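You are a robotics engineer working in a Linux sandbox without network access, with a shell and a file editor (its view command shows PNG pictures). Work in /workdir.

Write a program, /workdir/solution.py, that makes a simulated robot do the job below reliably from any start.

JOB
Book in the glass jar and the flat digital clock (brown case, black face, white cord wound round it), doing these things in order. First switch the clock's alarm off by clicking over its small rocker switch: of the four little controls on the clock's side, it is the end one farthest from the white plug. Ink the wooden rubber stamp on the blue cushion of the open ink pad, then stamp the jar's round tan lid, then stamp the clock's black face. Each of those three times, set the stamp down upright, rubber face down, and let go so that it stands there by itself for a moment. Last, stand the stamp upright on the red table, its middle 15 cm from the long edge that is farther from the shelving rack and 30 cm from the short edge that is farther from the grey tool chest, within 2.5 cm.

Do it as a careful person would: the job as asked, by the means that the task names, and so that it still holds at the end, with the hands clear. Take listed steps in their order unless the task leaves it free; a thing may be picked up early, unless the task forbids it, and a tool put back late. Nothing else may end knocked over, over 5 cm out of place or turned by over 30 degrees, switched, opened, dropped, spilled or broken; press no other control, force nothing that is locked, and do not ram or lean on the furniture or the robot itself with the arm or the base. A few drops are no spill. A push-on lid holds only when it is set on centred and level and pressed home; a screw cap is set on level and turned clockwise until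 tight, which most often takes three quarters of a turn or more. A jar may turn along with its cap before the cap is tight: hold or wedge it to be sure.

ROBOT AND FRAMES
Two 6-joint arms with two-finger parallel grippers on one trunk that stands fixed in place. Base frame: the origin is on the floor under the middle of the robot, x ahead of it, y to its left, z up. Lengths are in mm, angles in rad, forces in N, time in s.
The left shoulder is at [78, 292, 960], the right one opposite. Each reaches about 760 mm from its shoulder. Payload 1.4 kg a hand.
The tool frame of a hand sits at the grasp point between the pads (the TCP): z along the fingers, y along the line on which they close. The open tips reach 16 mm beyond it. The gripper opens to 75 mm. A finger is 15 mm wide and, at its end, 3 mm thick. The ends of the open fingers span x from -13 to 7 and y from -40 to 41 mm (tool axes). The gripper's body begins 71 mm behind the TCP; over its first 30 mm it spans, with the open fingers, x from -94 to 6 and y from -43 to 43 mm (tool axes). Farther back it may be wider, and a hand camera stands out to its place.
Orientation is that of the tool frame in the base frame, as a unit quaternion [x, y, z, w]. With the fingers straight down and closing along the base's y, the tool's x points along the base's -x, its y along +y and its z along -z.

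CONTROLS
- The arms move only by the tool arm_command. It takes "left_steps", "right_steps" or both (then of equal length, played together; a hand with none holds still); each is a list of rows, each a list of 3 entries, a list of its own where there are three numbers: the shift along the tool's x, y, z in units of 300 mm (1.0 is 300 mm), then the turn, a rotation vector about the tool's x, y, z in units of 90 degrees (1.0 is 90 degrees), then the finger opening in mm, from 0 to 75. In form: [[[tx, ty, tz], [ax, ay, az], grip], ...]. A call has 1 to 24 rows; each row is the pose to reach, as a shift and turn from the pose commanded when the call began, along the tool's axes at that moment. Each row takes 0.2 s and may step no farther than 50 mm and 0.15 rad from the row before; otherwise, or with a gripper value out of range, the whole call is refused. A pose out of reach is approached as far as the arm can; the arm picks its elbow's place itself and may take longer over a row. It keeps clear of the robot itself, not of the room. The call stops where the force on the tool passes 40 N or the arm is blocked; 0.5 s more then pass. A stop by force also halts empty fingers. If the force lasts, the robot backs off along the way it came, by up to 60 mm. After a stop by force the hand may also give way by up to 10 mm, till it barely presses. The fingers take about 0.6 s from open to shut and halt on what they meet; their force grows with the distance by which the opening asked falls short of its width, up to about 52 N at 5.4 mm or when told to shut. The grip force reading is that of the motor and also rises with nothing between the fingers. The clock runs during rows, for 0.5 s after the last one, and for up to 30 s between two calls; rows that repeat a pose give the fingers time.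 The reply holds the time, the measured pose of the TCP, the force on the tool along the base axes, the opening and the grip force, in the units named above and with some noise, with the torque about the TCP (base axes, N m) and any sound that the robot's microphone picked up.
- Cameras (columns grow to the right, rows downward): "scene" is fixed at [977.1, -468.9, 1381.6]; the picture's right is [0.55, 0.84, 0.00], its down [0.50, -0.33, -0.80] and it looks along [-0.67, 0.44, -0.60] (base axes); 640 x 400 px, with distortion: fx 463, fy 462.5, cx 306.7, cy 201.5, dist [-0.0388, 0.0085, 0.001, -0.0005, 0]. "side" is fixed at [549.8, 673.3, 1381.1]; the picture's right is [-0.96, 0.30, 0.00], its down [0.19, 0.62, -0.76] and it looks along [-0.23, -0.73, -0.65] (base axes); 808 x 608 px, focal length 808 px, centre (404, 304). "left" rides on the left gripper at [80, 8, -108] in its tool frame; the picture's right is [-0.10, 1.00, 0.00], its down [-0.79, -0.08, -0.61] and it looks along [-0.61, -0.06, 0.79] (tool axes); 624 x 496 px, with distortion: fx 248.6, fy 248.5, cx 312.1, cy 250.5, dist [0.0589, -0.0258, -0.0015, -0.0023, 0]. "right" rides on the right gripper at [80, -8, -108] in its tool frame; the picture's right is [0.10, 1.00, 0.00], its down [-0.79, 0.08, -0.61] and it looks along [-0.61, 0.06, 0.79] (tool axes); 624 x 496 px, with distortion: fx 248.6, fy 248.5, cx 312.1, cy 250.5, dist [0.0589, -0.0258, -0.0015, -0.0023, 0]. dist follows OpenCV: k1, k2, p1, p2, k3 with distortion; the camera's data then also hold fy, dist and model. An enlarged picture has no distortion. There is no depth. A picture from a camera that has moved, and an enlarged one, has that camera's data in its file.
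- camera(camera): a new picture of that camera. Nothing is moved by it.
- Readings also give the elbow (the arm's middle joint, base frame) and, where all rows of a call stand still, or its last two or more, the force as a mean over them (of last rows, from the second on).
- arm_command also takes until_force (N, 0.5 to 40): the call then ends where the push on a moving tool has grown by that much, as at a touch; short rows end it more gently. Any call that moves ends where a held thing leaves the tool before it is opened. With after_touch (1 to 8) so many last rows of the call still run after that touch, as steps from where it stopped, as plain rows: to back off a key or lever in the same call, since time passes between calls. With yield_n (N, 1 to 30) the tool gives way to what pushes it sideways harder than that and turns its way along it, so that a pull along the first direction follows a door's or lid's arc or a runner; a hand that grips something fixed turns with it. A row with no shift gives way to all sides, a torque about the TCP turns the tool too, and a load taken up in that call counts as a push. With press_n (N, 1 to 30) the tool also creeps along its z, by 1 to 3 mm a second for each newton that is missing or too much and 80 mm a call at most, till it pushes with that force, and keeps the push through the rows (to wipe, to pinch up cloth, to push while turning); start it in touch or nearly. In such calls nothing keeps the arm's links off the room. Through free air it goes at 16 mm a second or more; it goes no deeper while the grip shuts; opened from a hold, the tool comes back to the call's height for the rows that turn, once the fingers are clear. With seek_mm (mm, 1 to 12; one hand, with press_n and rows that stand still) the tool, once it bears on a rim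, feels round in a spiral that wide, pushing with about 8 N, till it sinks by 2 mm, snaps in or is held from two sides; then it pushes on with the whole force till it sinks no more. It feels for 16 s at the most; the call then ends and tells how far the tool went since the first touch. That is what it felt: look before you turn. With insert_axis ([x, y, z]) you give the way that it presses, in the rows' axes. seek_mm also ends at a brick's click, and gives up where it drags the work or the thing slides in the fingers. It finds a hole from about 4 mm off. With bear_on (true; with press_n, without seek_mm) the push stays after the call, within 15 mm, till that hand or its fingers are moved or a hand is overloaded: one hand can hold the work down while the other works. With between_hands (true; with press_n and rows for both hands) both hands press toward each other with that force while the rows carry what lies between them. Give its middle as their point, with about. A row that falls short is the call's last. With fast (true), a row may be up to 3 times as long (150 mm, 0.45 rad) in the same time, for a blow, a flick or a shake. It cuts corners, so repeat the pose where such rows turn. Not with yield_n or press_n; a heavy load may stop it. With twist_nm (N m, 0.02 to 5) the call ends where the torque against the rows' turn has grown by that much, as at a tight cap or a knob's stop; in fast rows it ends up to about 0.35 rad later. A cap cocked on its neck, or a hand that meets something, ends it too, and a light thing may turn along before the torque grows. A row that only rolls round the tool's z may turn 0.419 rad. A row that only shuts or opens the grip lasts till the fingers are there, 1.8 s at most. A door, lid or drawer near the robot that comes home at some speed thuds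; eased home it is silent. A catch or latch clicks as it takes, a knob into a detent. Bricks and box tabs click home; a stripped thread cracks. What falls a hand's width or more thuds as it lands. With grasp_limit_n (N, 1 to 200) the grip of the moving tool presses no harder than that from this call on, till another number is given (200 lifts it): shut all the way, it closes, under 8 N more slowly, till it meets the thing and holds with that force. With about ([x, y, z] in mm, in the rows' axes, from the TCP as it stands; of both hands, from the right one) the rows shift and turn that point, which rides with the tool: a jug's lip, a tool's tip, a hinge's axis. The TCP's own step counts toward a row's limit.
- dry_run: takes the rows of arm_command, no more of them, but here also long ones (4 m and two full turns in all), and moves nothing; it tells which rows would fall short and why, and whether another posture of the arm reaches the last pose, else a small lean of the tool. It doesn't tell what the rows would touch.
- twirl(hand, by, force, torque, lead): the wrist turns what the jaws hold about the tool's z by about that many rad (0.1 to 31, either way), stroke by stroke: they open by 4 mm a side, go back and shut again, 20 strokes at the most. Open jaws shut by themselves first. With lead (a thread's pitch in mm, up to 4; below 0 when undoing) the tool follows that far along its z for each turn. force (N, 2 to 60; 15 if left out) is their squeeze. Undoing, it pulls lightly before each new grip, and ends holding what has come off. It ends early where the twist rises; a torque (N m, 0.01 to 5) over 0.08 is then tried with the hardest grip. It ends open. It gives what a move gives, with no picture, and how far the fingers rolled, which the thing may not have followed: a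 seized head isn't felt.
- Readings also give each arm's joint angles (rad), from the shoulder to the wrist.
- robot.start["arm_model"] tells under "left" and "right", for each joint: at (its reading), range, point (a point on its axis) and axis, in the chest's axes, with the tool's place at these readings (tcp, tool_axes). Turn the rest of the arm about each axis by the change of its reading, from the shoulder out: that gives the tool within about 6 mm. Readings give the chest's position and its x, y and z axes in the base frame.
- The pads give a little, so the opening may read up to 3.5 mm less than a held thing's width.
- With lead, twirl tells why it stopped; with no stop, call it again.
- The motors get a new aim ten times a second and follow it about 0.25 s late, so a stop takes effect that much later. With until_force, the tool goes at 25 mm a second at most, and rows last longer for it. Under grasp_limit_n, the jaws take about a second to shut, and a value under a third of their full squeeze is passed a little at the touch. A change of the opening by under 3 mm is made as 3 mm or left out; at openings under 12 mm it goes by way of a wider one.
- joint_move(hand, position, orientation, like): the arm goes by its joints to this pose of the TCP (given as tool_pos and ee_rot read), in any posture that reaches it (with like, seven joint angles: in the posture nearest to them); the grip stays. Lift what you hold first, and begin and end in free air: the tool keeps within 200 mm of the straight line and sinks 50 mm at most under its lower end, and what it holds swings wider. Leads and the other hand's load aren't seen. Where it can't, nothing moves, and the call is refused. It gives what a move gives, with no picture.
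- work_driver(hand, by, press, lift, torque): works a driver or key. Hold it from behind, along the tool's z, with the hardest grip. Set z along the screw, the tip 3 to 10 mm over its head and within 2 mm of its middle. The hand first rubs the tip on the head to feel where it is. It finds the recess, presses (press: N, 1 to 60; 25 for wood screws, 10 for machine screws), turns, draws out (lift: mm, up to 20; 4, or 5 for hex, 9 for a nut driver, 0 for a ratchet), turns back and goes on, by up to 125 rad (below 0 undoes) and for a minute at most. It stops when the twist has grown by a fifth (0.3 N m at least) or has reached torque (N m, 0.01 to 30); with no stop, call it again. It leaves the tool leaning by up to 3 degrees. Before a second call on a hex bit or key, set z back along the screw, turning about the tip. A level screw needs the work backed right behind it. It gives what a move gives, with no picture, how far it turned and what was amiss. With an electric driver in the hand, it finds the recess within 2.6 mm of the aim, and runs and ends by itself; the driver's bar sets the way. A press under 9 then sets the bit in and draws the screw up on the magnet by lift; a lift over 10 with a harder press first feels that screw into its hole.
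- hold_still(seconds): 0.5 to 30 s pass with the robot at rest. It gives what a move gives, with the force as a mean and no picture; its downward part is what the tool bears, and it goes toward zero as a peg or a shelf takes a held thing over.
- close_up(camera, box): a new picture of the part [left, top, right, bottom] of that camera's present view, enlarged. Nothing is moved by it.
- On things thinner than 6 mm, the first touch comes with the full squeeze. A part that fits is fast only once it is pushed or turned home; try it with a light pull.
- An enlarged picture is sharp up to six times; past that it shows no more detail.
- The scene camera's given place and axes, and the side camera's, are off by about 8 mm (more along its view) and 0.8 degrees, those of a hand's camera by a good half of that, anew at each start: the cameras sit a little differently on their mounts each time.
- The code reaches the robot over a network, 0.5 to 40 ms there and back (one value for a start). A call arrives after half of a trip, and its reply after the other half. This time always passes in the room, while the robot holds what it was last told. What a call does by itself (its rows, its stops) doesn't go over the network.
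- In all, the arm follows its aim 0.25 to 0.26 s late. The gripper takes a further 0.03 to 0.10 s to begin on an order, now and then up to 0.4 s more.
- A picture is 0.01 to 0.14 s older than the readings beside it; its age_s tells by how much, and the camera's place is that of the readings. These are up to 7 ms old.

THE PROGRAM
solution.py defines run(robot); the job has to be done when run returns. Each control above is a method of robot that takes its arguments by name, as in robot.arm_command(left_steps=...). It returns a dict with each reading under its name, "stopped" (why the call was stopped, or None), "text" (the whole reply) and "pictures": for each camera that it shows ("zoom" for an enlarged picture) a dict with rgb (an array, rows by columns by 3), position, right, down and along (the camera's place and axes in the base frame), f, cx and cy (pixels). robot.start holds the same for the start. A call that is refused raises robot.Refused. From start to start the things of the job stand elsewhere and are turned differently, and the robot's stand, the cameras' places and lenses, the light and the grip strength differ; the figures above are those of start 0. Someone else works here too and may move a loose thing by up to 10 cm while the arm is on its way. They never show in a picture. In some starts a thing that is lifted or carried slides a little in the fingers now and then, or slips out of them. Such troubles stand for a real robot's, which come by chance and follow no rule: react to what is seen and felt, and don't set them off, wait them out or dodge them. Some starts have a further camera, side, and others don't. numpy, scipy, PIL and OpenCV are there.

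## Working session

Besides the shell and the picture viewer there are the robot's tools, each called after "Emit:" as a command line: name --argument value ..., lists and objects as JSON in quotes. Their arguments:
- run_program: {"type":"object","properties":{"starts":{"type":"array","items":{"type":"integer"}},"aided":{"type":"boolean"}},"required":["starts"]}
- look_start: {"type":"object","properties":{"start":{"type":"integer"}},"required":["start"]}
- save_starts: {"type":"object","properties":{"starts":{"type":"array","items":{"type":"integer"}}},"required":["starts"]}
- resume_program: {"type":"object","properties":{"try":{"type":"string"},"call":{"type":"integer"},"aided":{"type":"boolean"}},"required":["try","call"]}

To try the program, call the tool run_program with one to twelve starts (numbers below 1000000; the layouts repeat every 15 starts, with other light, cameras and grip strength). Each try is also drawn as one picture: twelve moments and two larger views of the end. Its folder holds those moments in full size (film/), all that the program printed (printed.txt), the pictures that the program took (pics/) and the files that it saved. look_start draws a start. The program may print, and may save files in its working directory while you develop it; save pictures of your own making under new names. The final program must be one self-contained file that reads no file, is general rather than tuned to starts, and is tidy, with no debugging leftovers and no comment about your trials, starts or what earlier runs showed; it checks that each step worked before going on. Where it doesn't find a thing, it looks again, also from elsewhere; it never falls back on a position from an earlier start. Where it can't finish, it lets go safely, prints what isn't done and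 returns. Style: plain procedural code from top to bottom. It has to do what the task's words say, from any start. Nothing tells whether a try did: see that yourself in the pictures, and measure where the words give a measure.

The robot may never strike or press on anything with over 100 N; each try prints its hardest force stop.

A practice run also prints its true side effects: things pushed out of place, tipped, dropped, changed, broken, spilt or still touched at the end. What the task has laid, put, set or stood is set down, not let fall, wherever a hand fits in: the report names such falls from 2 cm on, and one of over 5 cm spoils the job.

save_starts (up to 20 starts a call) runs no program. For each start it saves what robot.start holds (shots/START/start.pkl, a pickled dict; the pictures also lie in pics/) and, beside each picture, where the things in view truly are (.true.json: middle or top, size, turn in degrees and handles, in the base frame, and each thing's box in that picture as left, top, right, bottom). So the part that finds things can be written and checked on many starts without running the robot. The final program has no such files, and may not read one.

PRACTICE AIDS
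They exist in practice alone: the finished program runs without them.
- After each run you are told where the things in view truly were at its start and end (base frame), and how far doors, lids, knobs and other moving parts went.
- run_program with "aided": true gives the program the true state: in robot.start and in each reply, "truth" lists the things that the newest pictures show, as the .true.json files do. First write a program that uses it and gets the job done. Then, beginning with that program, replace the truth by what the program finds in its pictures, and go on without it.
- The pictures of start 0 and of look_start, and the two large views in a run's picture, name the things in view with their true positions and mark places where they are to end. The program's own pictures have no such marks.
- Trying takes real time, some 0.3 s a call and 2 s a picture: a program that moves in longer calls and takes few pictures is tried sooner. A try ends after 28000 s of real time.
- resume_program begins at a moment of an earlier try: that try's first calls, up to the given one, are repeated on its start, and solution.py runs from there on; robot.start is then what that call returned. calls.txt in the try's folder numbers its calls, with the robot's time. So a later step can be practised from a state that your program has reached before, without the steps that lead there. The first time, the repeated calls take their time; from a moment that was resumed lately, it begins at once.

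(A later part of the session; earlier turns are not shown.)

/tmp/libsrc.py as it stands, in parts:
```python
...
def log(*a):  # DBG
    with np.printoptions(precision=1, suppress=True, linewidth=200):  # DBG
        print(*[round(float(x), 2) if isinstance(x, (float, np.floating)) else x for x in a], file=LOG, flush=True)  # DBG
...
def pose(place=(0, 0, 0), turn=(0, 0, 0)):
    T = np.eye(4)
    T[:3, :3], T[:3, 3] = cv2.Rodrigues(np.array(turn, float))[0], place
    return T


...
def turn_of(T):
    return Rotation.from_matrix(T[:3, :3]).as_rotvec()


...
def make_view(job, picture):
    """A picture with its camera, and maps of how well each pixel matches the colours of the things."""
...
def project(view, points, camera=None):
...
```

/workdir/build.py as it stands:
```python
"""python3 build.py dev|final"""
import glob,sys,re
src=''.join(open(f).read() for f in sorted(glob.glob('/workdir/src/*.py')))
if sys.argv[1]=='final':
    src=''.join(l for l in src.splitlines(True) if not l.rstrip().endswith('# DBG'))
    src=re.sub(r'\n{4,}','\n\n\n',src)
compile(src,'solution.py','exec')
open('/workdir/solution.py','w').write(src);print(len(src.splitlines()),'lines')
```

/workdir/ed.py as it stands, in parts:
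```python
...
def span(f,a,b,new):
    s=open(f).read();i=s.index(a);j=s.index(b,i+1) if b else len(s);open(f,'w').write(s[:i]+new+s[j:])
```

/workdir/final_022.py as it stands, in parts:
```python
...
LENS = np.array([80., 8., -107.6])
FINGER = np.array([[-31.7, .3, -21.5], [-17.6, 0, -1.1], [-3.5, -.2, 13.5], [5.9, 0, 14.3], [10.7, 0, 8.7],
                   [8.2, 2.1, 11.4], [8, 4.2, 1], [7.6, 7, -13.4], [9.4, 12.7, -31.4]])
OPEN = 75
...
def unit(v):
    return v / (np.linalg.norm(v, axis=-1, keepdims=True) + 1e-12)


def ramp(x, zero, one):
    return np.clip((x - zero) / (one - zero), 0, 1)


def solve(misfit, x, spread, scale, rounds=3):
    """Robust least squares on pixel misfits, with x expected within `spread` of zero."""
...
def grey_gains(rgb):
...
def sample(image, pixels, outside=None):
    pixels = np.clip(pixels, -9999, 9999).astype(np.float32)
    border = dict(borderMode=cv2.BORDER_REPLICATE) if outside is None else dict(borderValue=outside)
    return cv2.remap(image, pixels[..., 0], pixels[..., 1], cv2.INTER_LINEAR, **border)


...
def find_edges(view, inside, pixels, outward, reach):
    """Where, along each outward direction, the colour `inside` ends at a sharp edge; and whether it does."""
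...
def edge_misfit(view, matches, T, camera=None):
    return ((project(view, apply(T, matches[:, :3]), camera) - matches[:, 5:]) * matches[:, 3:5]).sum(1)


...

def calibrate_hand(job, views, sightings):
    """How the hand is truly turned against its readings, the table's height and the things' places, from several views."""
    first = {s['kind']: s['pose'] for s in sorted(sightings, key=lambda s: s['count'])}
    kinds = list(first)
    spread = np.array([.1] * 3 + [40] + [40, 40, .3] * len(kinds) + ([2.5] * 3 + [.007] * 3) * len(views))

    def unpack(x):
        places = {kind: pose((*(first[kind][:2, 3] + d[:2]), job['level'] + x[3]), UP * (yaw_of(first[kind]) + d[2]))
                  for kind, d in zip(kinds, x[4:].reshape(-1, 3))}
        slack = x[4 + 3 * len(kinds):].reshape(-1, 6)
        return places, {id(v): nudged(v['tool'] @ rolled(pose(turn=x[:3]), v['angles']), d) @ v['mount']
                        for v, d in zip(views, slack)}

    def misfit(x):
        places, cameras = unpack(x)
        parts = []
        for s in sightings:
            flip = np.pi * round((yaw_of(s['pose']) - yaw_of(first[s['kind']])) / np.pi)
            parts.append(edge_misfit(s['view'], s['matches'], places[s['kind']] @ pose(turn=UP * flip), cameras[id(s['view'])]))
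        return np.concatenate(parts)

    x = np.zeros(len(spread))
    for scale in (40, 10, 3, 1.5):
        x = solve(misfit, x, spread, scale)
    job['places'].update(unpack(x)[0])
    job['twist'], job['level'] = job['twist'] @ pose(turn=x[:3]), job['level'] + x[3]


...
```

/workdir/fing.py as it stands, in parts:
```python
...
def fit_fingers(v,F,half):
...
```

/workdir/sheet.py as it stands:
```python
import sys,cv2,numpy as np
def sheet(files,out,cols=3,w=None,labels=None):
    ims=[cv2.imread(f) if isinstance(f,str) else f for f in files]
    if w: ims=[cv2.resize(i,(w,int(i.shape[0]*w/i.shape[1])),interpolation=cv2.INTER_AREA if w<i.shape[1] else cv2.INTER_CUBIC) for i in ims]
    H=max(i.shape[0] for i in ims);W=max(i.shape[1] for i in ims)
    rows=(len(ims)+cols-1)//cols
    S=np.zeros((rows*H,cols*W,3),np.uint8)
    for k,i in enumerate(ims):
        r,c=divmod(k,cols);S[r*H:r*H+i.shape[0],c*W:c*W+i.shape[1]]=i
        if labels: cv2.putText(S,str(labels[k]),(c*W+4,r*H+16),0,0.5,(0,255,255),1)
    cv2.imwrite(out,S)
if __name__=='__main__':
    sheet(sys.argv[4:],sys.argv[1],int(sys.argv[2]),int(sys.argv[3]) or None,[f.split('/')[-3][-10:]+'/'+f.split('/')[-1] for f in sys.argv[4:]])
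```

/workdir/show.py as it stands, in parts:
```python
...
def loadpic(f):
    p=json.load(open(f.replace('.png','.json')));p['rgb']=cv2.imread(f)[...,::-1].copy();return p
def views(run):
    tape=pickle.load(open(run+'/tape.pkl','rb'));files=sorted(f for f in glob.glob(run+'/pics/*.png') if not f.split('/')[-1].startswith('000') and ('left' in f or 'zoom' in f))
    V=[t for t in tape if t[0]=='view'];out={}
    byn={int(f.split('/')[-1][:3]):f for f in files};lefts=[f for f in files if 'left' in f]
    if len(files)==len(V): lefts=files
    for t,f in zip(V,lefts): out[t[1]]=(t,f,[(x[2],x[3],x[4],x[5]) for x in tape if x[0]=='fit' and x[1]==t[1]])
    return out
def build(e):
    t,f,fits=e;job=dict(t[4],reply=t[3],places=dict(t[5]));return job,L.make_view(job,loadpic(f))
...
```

View /workdir/v/a.png

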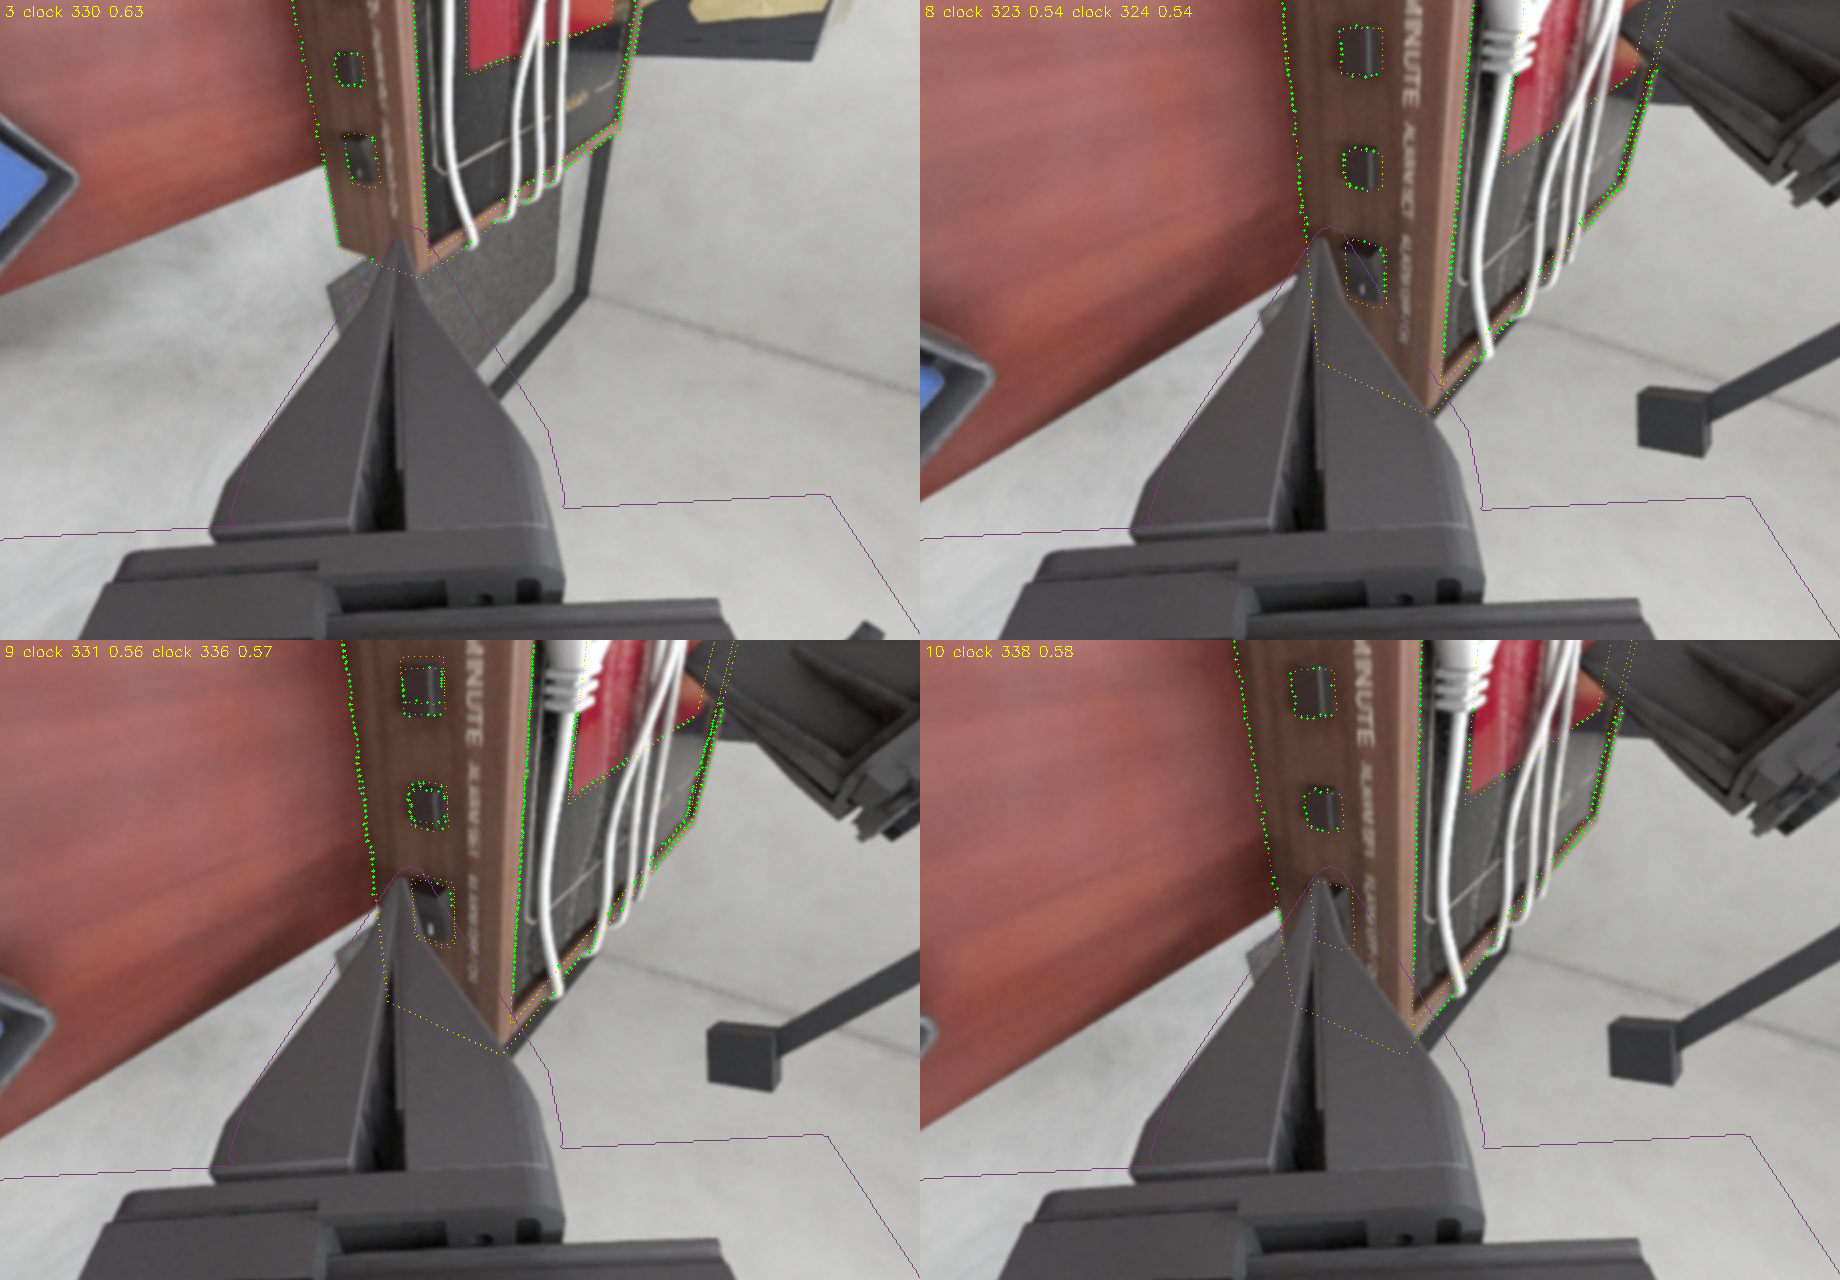

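```bash
cd /workdir && cat lib.py; cat > lc.py <<'EOF'
"""python3 lc.py RUN_startS : lens fit overlay"""
import lib,sys,glob,json,cv2,numpy as np
from sheet import sheet
import show
L=show.L
run=glob.glob('runs/'+sys.argv[1]+'*')[0]
V=show.views(run)
ims=[]
job,v=show.build(V[3])
import pickle
vs=[show.build(V[n])[1] for n in (1,2)]
v0=dict(vs[0]); j=show.build(V[1])[0]
v0=L.make_view(j,show.loadpic(run+'/pics/000_left.png'))
for v in [v0]+vs:
    im=cv2.resize(np.uint8(np.clip(v['image']*255*1.3,0,255)),None,fx=3,fy=3,interpolation=cv2.INTER_CUBIC)
    for lens,col in ((job['lens'],(0,255,0)),(L.LENS,(255,0,0))):
        cam=L.pose(lens,L.turn_of(v['mount']))
        for side in (1,-1):
            px=L.project(v,(L.FINGER+[0,37.5,0])*[1,side,1],cam)
            cv2.polylines(im,[np.int32((px+.5)*3)],False,col,1)
    ims.append(im[190*3:400*3,130*3:480*3])
sheet(ims,'v/a.png',1,None,['0','1','2'])
EOF
python3 lc.py 023_start110; grep -h "^lens" runs/01[5-9]*/log.txt runs/02*/log.txt
```

```text
"""dev helper: load src/*.py into a namespace"""
import glob,types,sys
def load(upto='9'):
    m=types.ModuleType('lib');m.__dict__['__name__']='lib'
    src=''.join(open(f).read() for f in sorted(glob.glob('/workdir/src/*.py')) if f.split('/')[-1][0]<=upto)
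    open('/tmp/libsrc.py','w').write(src)
    exec(compile(src,'/tmp/libsrc.py','exec'),m.__dict__)
    return m
import cv2,numpy as np
def draw(L,view,items,scale=1.5,gain=None):
    im=view['image'][...,::-1]
    im=np.clip((im*(gain or 1))**0.8*255,0,255).astype(np.uint8)
    im=cv2.resize(im,None,fx=scale,fy=scale,interpolation=cv2.INTER_CUBIC)
    for c in cv2.findContours(view['hidden'],cv2.RETR_LIST,cv2.CHAIN_APPROX_NONE)[0]: cv2.polylines(im,[np.int32(c*scale)],True,(120,60,120))
    for kind,T in items:
        m,_=L.match_outline(view,kind,T,3);r=L.edge_misfit(view,m,T) if len(m) else []
        for col,parts in L.SHAPES[kind]:
            P,N=L.outline(view,T,parts)
            if len(P):
                for a in np.clip(L.project(view,L.apply(T,P)),-99,9999): cv2.circle(im,(int((a[0]+.5)*scale),int((a[1]+.5)*scale)),0,(0,200,255),-1)
        for a,e in zip(m,r):
            if abs(e)<1.5: cv2.circle(im,(int((a[5]+.5)*scale),int((a[6]+.5)*scale)),1 if scale>1.9 else 0,(0,255,0),-1)
    return im
lens [-4.2 -0.3  0.2] 224 204
lens [-2.8  3.6  0.5] 245 218
lens [-6.2 -1.5  4. ] 255 201
lens [-0.   0.8  2.3] 257 247
lens [-4.2 -4.2  2.2] 245 231
lens [-5.5 -4.   1.4] 236 218
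lens [-4.2 -0.3  0.1] 226 205
lens [ 0.9 -1.1  3.8] 251 232
lens [ 6.3 -2.1 -7.6] 231 208
lens [-0.9 -1.3 -1.3] 231 225
lens [-6.2 -1.5  4. ] 247 199
lens [ 0.8 -2.8 -1.3] 258 231
lens [ 1.2  8.1 -4. ] 239 224
lens [-1.5  3.4 -6.1] 228 214
lens [ 6.6  1.8 -3.1] 241 215
lens [ 6.6  3.1 -5. ] 246 230
lens [-6.2 -1.5  4. ] 237 194
lens [-6.6  2.2  2.6] 229 203
lens [ 2.   2.2 -3.2] 250 224
lens [ 5.9 -2.6 -4.6] 164 68
lens [-1.7  2.7 -1.8] 233 220
lens [-3.3  1.8  6.7] 68 31
lens [-8.   1.2  8. ] 250 225
lens [ 4.7 -1.6 -3.8] 242 216
lens [-0.6  2.6 -3.3] 251 233
lens [ 0.8 -2.9 -1.2] 252 239
lens [-2.8  2.3 -2.7] 231 191
lens [ 2.9 -5.9  1.8] 216 197
lens [-1.1  2.1  6.9] 240 231
lens [ 4.7  1.3 -2. ] 231 219
lens [-1.5  0.6  1.1] 242 227
lens [ 4.7 -1.7 -3.9] 249 215
lens [-0.6  2.6 -3.3] 254 240
lens [ 5.1  4.9 -1.6] 241 207
lens [ 1.6 -1.  -5.7] 235 225
lens [-3.8 -1.1  4.7] 219 198
lens [-0.8  3.1 -3.7] 175 146
```

View /workdir/v/a.png

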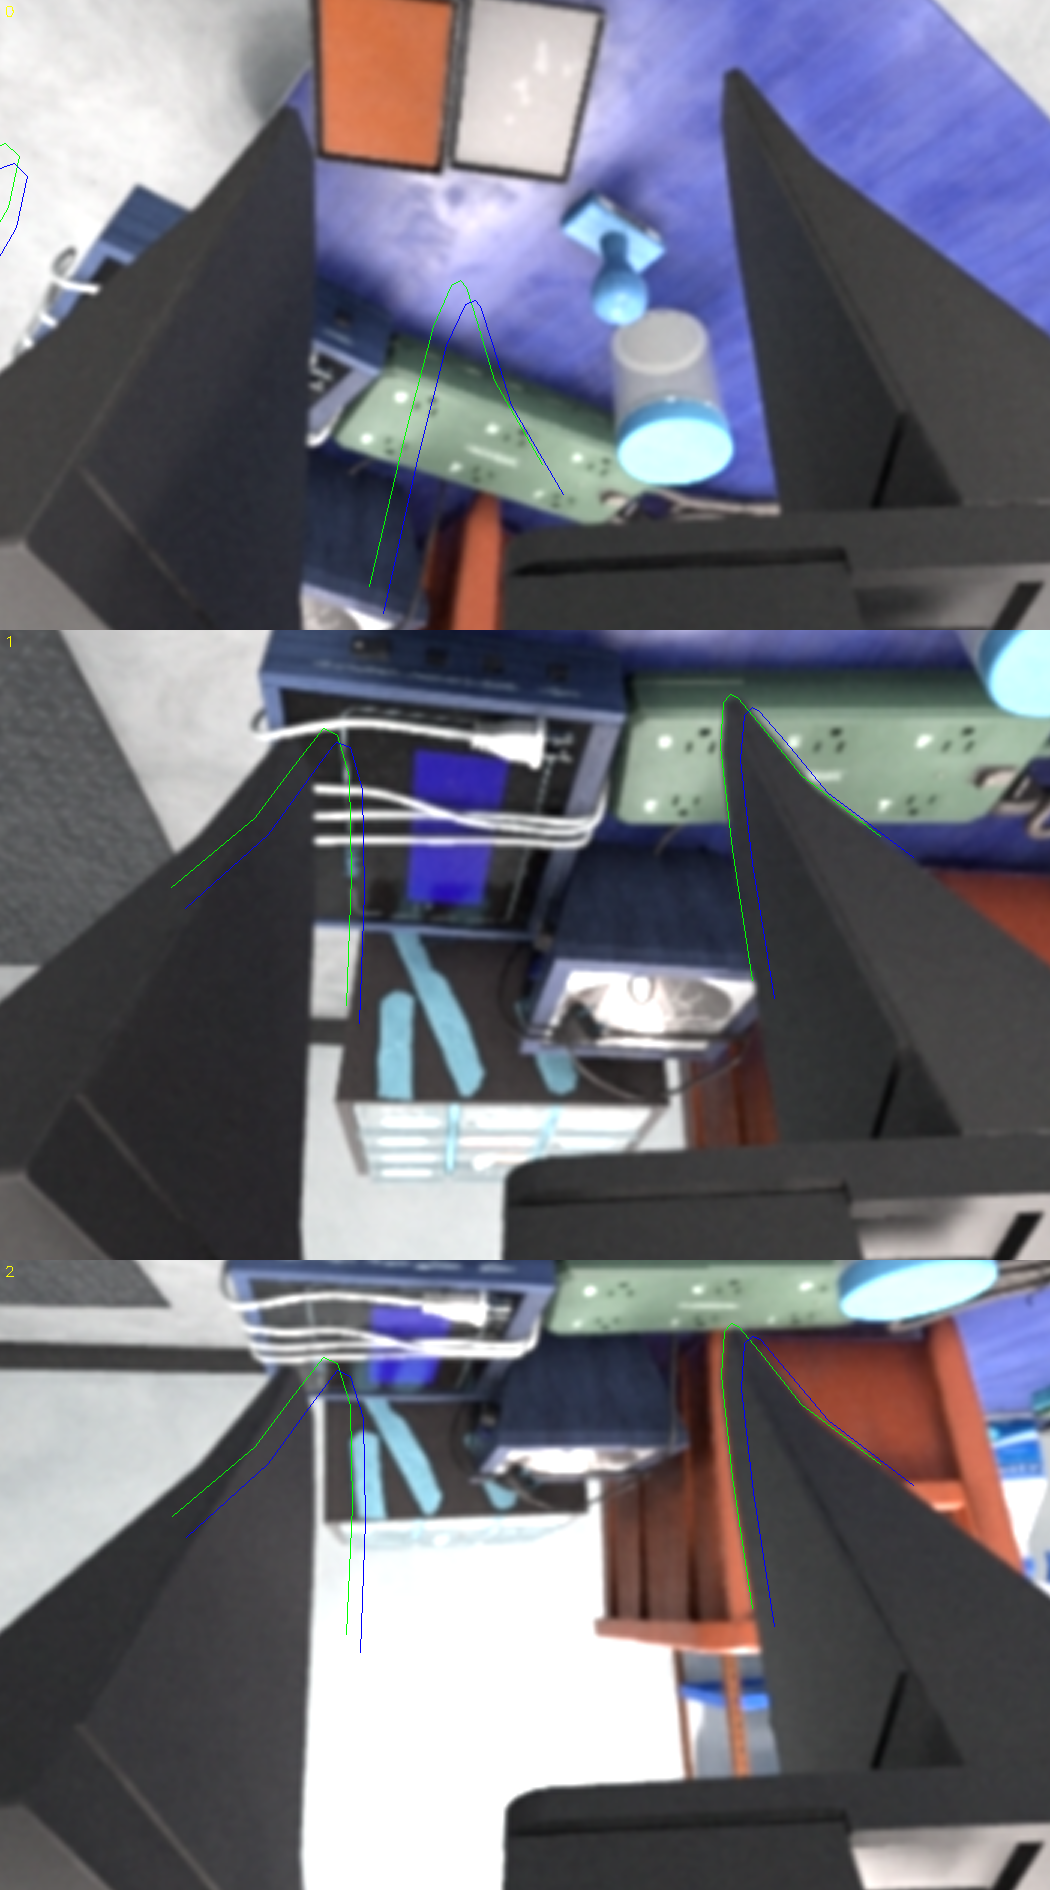

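```bash
cd /workdir && grep -n "def calibrate_lens" -A 22 src/2_vision.py; cat ed.py; python3 - <<'EOF'
import json,glob
print(sorted(glob.glob('runs/022_start100/pics/*'))[:14])
print(open('runs/022_start100/pics/002_left.json').read()[:900])
print(open('runs/022_start100/pics/000_left.json').read()[:900])
EOF
```

```text
272:def calibrate_lens(job, views):
273-    """Where the camera sits on the gripper, from the outlines of the open fingers."""
274-    points, onward = [], []
275-    for side in (1, -1):
276-        rim = ((FINGER + [0, OPEN / 2, 0]) * [1, side, 1])[::side]
277-        for a, b in zip(rim, rim[1:]):
278-            points += [a + (b - a) * (k + .5) / 6 for k in range(6)]
279-            onward += [a + (b - a) * (k + .6) / 6 for k in range(6)]
280-    points, x, first = np.array(points), np.zeros(3), views[0]
281-    for reach in (16, 10, 6, 3):
282-        camera = pose(LENS + x, turn_of(first['mount']))
283-        pixels = project(first, points, camera)
284-        outward = unit(project(first, np.array(onward), camera) - pixels)[:, ::-1] * [1, -1]
285-        matches = []
286-        for view in views:
287-            shade = np.percentile(sample(view['value'], (pixels - 5 * outward)[None]), 40)
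288-            edges, ok = find_edges(view, ramp(view['value'], shade + .17, shade + .07), pixels, outward, reach)
289-            matches.append(np.c_[points, outward, edges][ok])
290-        matches = np.vstack(matches)
291-        x = solve(lambda x: edge_misfit(first, matches, np.eye(4), pose(LENS + x, turn_of(camera))), x, np.full(3, 6.), max(1, reach / 3))
292-    log('lens', x, len(matches), (abs(edge_misfit(first, matches, np.eye(4), pose(LENS + x, turn_of(camera)))) < 1.5).sum())  # DBG
293-    job['lens'] = LENS + x
294-
H,V,A,J=['/workdir/src/%s.py'%x for x in('1_head','2_vision','3_arm','4_job')]
def sub(f,a,b,n=1):
    s=open(f).read();assert s.count(a)>=1,(f,a);open(f,'w').write(s.replace(a,b) if n==0 else s.replace(a,b,n))
def span(f,a,b,new):
    s=open(f).read();i=s.index(a);j=s.index(b,i+1) if b else len(s);open(f,'w').write(s[:i]+new+s[j:])
['runs/022_start100/pics/000_left.json', 'runs/022_start100/pics/000_left.png', 'runs/022_start100/pics/000_right.json', 'runs/022_start100/pics/000_right.png', 'runs/022_start100/pics/000_scene.json', 'runs/022_start100/pics/000_scene.png', 'runs/022_start100/pics/000_side.json', 'runs/022_start100/pics/000_side.png', 'runs/022_start100/pics/002_left.json', 'runs/022_start100/pics/002_left.png', 'runs/022_start100/pics/006_left.json', 'runs/022_start100/pics/006_left.png', 'runs/022_start100/pics/014_left.json', 'runs/022_start100/pics/014_left.png']
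{"position": [342.7, 142.2, 1085.5], "right": [0.5823, 0.8124, 0.0288], "down": [0.4756, -0.3693, 0.7985], "along": [0.6593, -0.4512, -0.6013], "f": 248.6, "cx": 312.1, "cy": 250.5, "fy": 248.5, "dist": [0.0589, -0.0258, -0.0015, -0.0023, 0], "model": "radial", "age_s": 0.05}
{"position": [218.2, 156.3, 1122.1], "right": [0.0973, 0.9952, -0.011], "down": [0.7876, -0.0703, 0.6122], "along": [0.6085, -0.0683, -0.7906], "f": 248.6, "cx": 312.1, "cy": 250.5, "fy": 248.5, "dist": [0.0589, -0.0258, -0.0015, -0.0023, 0], "model": "radial", "age_s": 0.052}
```

```bash
cd /workdir && python3 - <<'EOF'
from ed import *
span(V,'def calibrate_lens','def calibrate_hand','''def fit_fingers(views, x):
    """The camera's offset near x that suits the outlines of the open fingers best, and how many points agree with it."""
    def misfit(x):
        return edge_misfit(first, matches, np.eye(4), pose(LENS + x, turn_of(first['mount'])))

    points, onward, first = [], [], views[0]
    for side in (1, -1):
        rim = ((FINGER + [0, OPEN / 2, 0]) * [1, side, 1])[::side]
        for a, b in zip(rim, rim[1:]):
            points += [a + (b - a) * (k + .5) / 6 for k in range(6)]
            onward += [a + (b - a) * (k + .6) / 6 for k in range(6)]
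    for reach in (12, 8, 5, 3, 3):
        camera = pose(LENS + x, turn_of(first['mount']))
        pixels = project(first, points, camera)
        outward = unit(project(first, onward, camera) - pixels)[:, ::-1] * [1, -1]
        matches = np.zeros((0, 7))
        for view in views:
            shade = np.percentile(sample(view['value'], (pixels - 5 * outward)[None]), 40)
            edges, ok = find_edges(view, ramp(view['value'], shade + .17, shade + .07), pixels, outward, reach)
            matches = np.r_[matches, np.c_[points, outward, edges][ok]]
        x = solve(misfit, x, np.full(3, 8.), max(1, reach / 3))
    return x, (abs(misfit(x)) < 1.5).sum()


def calibrate_lens(job, views):
    """Where the camera sits on the gripper. One guess is not enough: its fit may settle on one finger alone."""
    guesses = [views[0]['mount'][:3, :3] @ (x, y, z) for x in (-6, 0, 6) for y in (-6, 0, 6) for z in (-16, -8, 0, 8, 16)]
    job['lens'] = LENS + max((fit_fingers(views, guess) for guess in guesses), key=lambda found: found[1])[0]
    log('lens', job['lens'] - LENS, fit_fingers(views, job['lens'] - LENS)[1])  # DBG


''')
EOF
cat > lens_t.py <<'EOF'
import show,glob,numpy as np,time,types,sys
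from scipy.spatial.transform import Rotation
L=show.L
old=types.ModuleType('o');exec(open('final_022.py').read(),old.__dict__)
job,v=show.build(show.views('runs/023_start110')[1]);M=v['mount'][:3,:3]
def mk(f,gains):
    p=show.loadpic(f);R=np.column_stack([p['right'],p['down'],p['along']])@M.T
    j=dict(job,gains=gains,reply=dict(job['reply'],left_ee_rot=Rotation.from_matrix(R).as_quat()))
    return L.make_view(j,p)
seen=set()
for d in sorted(glob.glob('runs/01[5-9]*')+glob.glob('runs/02*'))[::-1]:
    s=d.split('start')[1]
    if s in seen: continue
    seen.add(s)
    fs=sorted(glob.glob(d+'/pics/*_left.png'))[:3]
    if len(fs)<3: continue
    g=L.grey_gains(show.loadpic(fs[0])['rgb']);vs=[mk(f,g) for f in fs]
    j={};old.calibrate_lens(j,vs);xo=j['lens']-L.LENS
    t=time.time();j={};L.calibrate_lens(j,vs);t=time.time()-t;x=j['lens']-L.LENS
    allf=[L.fit_fingers(vs,M@(a,b,c)) for a in (-6,0,6) for b in (-6,0,6) for c in (-16,-8,0,8,16)]
    near=[f for f in allf if np.linalg.norm(f[0]-x)<1.5];far=[f[1] for f in allf if np.linalg.norm(f[0]-x)>=2.5]
    print(s,'old',xo.round(1),'new',x.round(1),'cam',(M.T@x).round(1),'n',max(f[1] for f in allf),'basin',len(near),'2nd',max(far,default=0),'t %.1f'%t,'<<<<' if np.linalg.norm(x-xo)>1 else '')
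EOF
python3 lens_t.py
```

```text
lens [-7.3  5.3  8.2] 236
110 old [-0.8  3.  -3.5] new [-7.3  5.3  8.2] cam [ 6.   0.4 10.6] n 237 basin 10 2nd 152 t 0.8 <<<<
lens [-4.3  5.2  2.8] 223
111 old [-4.3  5.3  2.7] new [-4.3  5.2  2.8] cam [5.6 1.3 4.6] n 229 basin 19 2nd 133 t 0.8 
lens [-1.2 -1.2  6.8] 222
109 old [-1.2 -1.2  6.8] new [-1.2 -1.2  6.8] cam [-1.1 -3.1  6.2] n 222 basin 17 2nd 126 t 1.3 
lens [ 4.5 -0.4 -5.1] 216
108 old [ 4.5 -0.4 -5. ] new [ 4.5 -0.4 -5.1] cam [-0.8 -0.4 -6.7] n 216 basin 19 2nd 173 t 1.0 
lens [ 5.4 -0.6 -4.8] 227
107 old [ 5.4 -0.6 -4.7] new [ 5.4 -0.6 -4.8] cam [-1.2 -1.3 -7. ] n 229 basin 19 2nd 141 t 0.8 
lens [ 2.7  3.  -8.7] 233
106 old [ 2.7  3.  -8.6] new [ 2.7  3.  -8.7] cam [ 2.7  2.9 -8.7] n 235 basin 26 2nd 187 t 0.8 
lens [-1.2 -2.1  1.9] 212
105 old [-1.2 -2.1  1.9] new [-1.2 -2.1  1.9] cam [-2.  -0.   2.4] n 212 basin 20 2nd 127 t 0.8 
lens [-0.2 -3.3  2.7] 212
104 old [-0.2 -3.3  2.7] new [-0.2 -3.3  2.7] cam [-3.2 -1.2  2.5] n 212 basin 21 2nd 119 t 0.8 
lens [-8.7  2.8  4.1] 213
103 old [-8.7  2.8  4.1] new [-8.7  2.8  4.1] cam [3.7 4.1 8.3] n 213 basin 17 2nd 123 t 0.9 
lens [ 1.4  0.9 -4.6] 227
102 old [ 1.4  0.9 -4.6] new [ 1.4  0.9 -4.6] cam [ 0.7  1.6 -4.6] n 229 basin 22 2nd 125 t 0.8 
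lens [ 0.2 -1.7 -1. ] 227
101 old [ 0.2 -1.7 -1. ] new [ 0.2 -1.7 -1. ] cam [-1.7  0.6 -0.8] n 227 basin 25 2nd 140 t 0.8 
lens [-0.5 -1.6 -2.1] 215
100 old [-0.5 -1.6 -2.1] new [-0.5 -1.6 -2.1] cam [-1.5  1.8 -1.3] n 216 basin 25 2nd 135 t 0.9 
lens [-3.8 -0.8  4.8] 197
33 old [-3.8 -0.8  4.7] new [-3.8 -0.8  4.8] cam [-0.4  0.1  6.1] n 204 basin 25 2nd 110 t 1.2 
lens [ 1.4 -0.7 -5.8] 226
29 old [ 1.4 -0.7 -5.8] new [ 1.4 -0.7 -5.8] cam [-0.8  2.5 -5.4] n 227 basin 28 2nd 125 t 0.8 
lens [ 5.1  4.8 -1.8] 206
28 old [ 5.1  4.8 -1.8] new [ 5.1  4.8 -1.8] cam [ 4.2 -3.3 -4.8] n 208 basin 16 2nd 128 t 1.1 
lens [-0.6  2.8 -3.2] 240
21 old [-0.6  2.8 -3.3] new [-0.6  2.8 -3.2] cam [ 2.8  2.3 -2.4] n 241 basin 31 2nd 134 t 1.0 
lens [ 4.7 -1.3 -4. ] 215
20 old [ 4.7 -1.3 -4.1] new [ 4.7 -1.3 -4. ] cam [-1.8 -1.1 -6. ] n 215 basin 27 2nd 130 t 0.8 
lens [-1.8  0.7  0.9] 226
27 old [-1.8  0.7  0.9] new [-1.8  0.7  0.9] cam [0.9 0.8 1.7] n 227 basin 23 2nd 129 t 0.9 
lens [ 4.5  1.3 -2. ] 219
26 old [ 4.4  1.3 -2.2] new [ 4.5  1.3 -2. ] cam [ 0.8 -2.4 -4.3] n 224 basin 19 2nd 135 t 0.8 
lens [-1.2  1.9  6.7] 231
25 old [-1.2  1.9  6.7] new [-1.2  1.9  6.7] cam [ 2.  -3.3  6. ] n 231 basin 13 2nd 142 t 0.9 
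lens [ 2.5 -6.   1.5] 199
23 old [ 2.5 -6.   1.6] new [ 2.5 -6.   1.5] cam [-6.2 -2.5  0. ] n 199 basin 16 2nd 130 t 0.9 
lens [-2.9  2.6 -2.9] 184
22 old [-2.9  2.6 -2.9] new [-2.9  2.6 -2.9] cam [ 2.8  3.9 -0.7] n 185 basin 25 2nd 140 t 0.9 
lens [ 0.5 -2.7 -1.4] 238
9 old [ 0.5 -2.7 -1.4] new [ 0.5 -2.7 -1.4] cam [-2.8  0.6 -1.2] n 238 basin 28 2nd 140 t 0.9 
lens [-8.2  1.6  8. ] 223
19 old [-8.2  1.6  8. ] new [-8.2  1.6  8. ] cam [ 2.4  1.4 11.2] n 225 basin 16 2nd 134 t 1.0 
lens [2.  7.2 5.1] 225
17 old [-3.4  1.8  6.5] new [2.  7.2 5.1] cam [ 6.9 -5.2  2.4] n 225 basin 10 2nd 130 t 0.8 <<<<
lens [-2.1  3.1 -2. ] 218
16 old [-2.1  3.1 -2. ] new [-2.1  3.1 -2. ] cam [ 3.3  2.6 -0.5] n 220 basin 24 2nd 135 t 0.9 
lens [ 6.  -3.7  1.2] 194
50 old [ 5.9 -2.7 -3.9] new [ 6.  -3.7  1.2] cam [-4.3 -5.2 -2.5] n 194 basin 12 2nd 104 t 0.9 <<<<
lens [ 2.   1.8 -3.2] 224
37 old [ 2.   1.8 -3.2] new [ 2.   1.8 -3.2] cam [ 1.6  0.3 -3.9] n 224 basin 23 2nd 125 t 0.9 
lens [-6.8  2.2  2.6] 205
31 old [-6.7  2.2  2.6] new [-6.8  2.2  2.6] cam [2.9 3.6 6. ] n 205 basin 20 2nd 126 t 0.9 
lens [-6.3 -1.5  4. ] 193
3 old [-6.3 -1.5  4. ] new [-6.3 -1.5  4. ] cam [-0.9  2.6  7.1] n 199 basin 29 2nd 120 t 0.9 
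lens [ 6.5  2.9 -5.4] 235
24 old [ 6.5  2.9 -5.4] new [ 6.5  2.9 -5.4] cam [ 2.3 -2.1 -8.4] n 236 basin 17 2nd 128 t 0.9 
lens [ 6.3  1.6 -3.4] 215
15 old [ 6.3  1.6 -3.5] new [ 6.3  1.6 -3.4] cam [ 0.9 -3.  -6.7] n 215 basin 14 2nd 139 t 0.9 
lens [-1.7  3.2 -6.3] 216
14 old [-1.7  3.2 -6.3] new [-1.7  3.2 -6.3] cam [ 3.3  5.  -4.2] n 216 basin 25 2nd 125 t 0.9 
lens [ 1.1  8.3 -4. ] 224
12 old [ 1.1  8.3 -4. ] new [ 1.1  8.3 -4. ] cam [ 8.1  0.9 -4.3] n 224 basin 16 2nd 124 t 0.9 
lens [-1.1 -1.6 -1.5] 223
13 old [-1.1 -1.6 -1.5] new [-1.1 -1.6 -1.5] cam [-1.5  1.9 -0.4] n 223 basin 20 2nd 141 t 1.0 
lens [ 5.9 -2.  -8. ] 207
11 old [ 5.9 -2.  -7.9] new [ 5.9 -2.  -8. ] cam [-2.5  0.3 -9.8] n 207 basin 20 2nd 131 t 0.9 
lens [ 0.6 -1.3  3.6] 232
10 old [ 0.6 -1.3  3.5] new [ 0.6 -1.3  3.6] cam [-1.3 -2.5  2.5] n 235 basin 18 2nd 153 t 1.0 
lens [-4.3  0.   0.6] 200
1 old [-4.4  0.  -0.1] new [-4.3  0.   0.6] cam [0.4 3.1 3.1] n 218 basin 22 2nd 144 t 0.9 
lens [-5.4 -3.6  1.2] 220
8 old [-5.4 -3.6  1.2] new [-5.4 -3.6  1.2] cam [-3.1  3.8  4.5] n 220 basin 24 2nd 130 t 0.9 
lens [-4.4 -4.2  2.1] 221
6 old [-4.4 -4.2  2. ] new [-4.4 -4.2  2.1] cam [-3.8  2.5  4.6] n 231 basin 25 2nd 135 t 0.9 
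lens [-0.1  0.6  2.2] 247
4 old [-0.1  0.6  2.2] new [-0.1  0.6  2.2] cam [ 0.6 -1.3  1.8] n 247 basin 21 2nd 143 t 0.9 
lens [-2.9  3.4  0.4] 221
2 old [-2.9  3.4  0.4] new [-2.9  3.4  0.4] cam [3.7 1.8 1.9] n 221 basin 26 2nd 131 t 0.9 
```

```bash
cd /workdir && python3 build.py dev
```

```text
1173 lines
```

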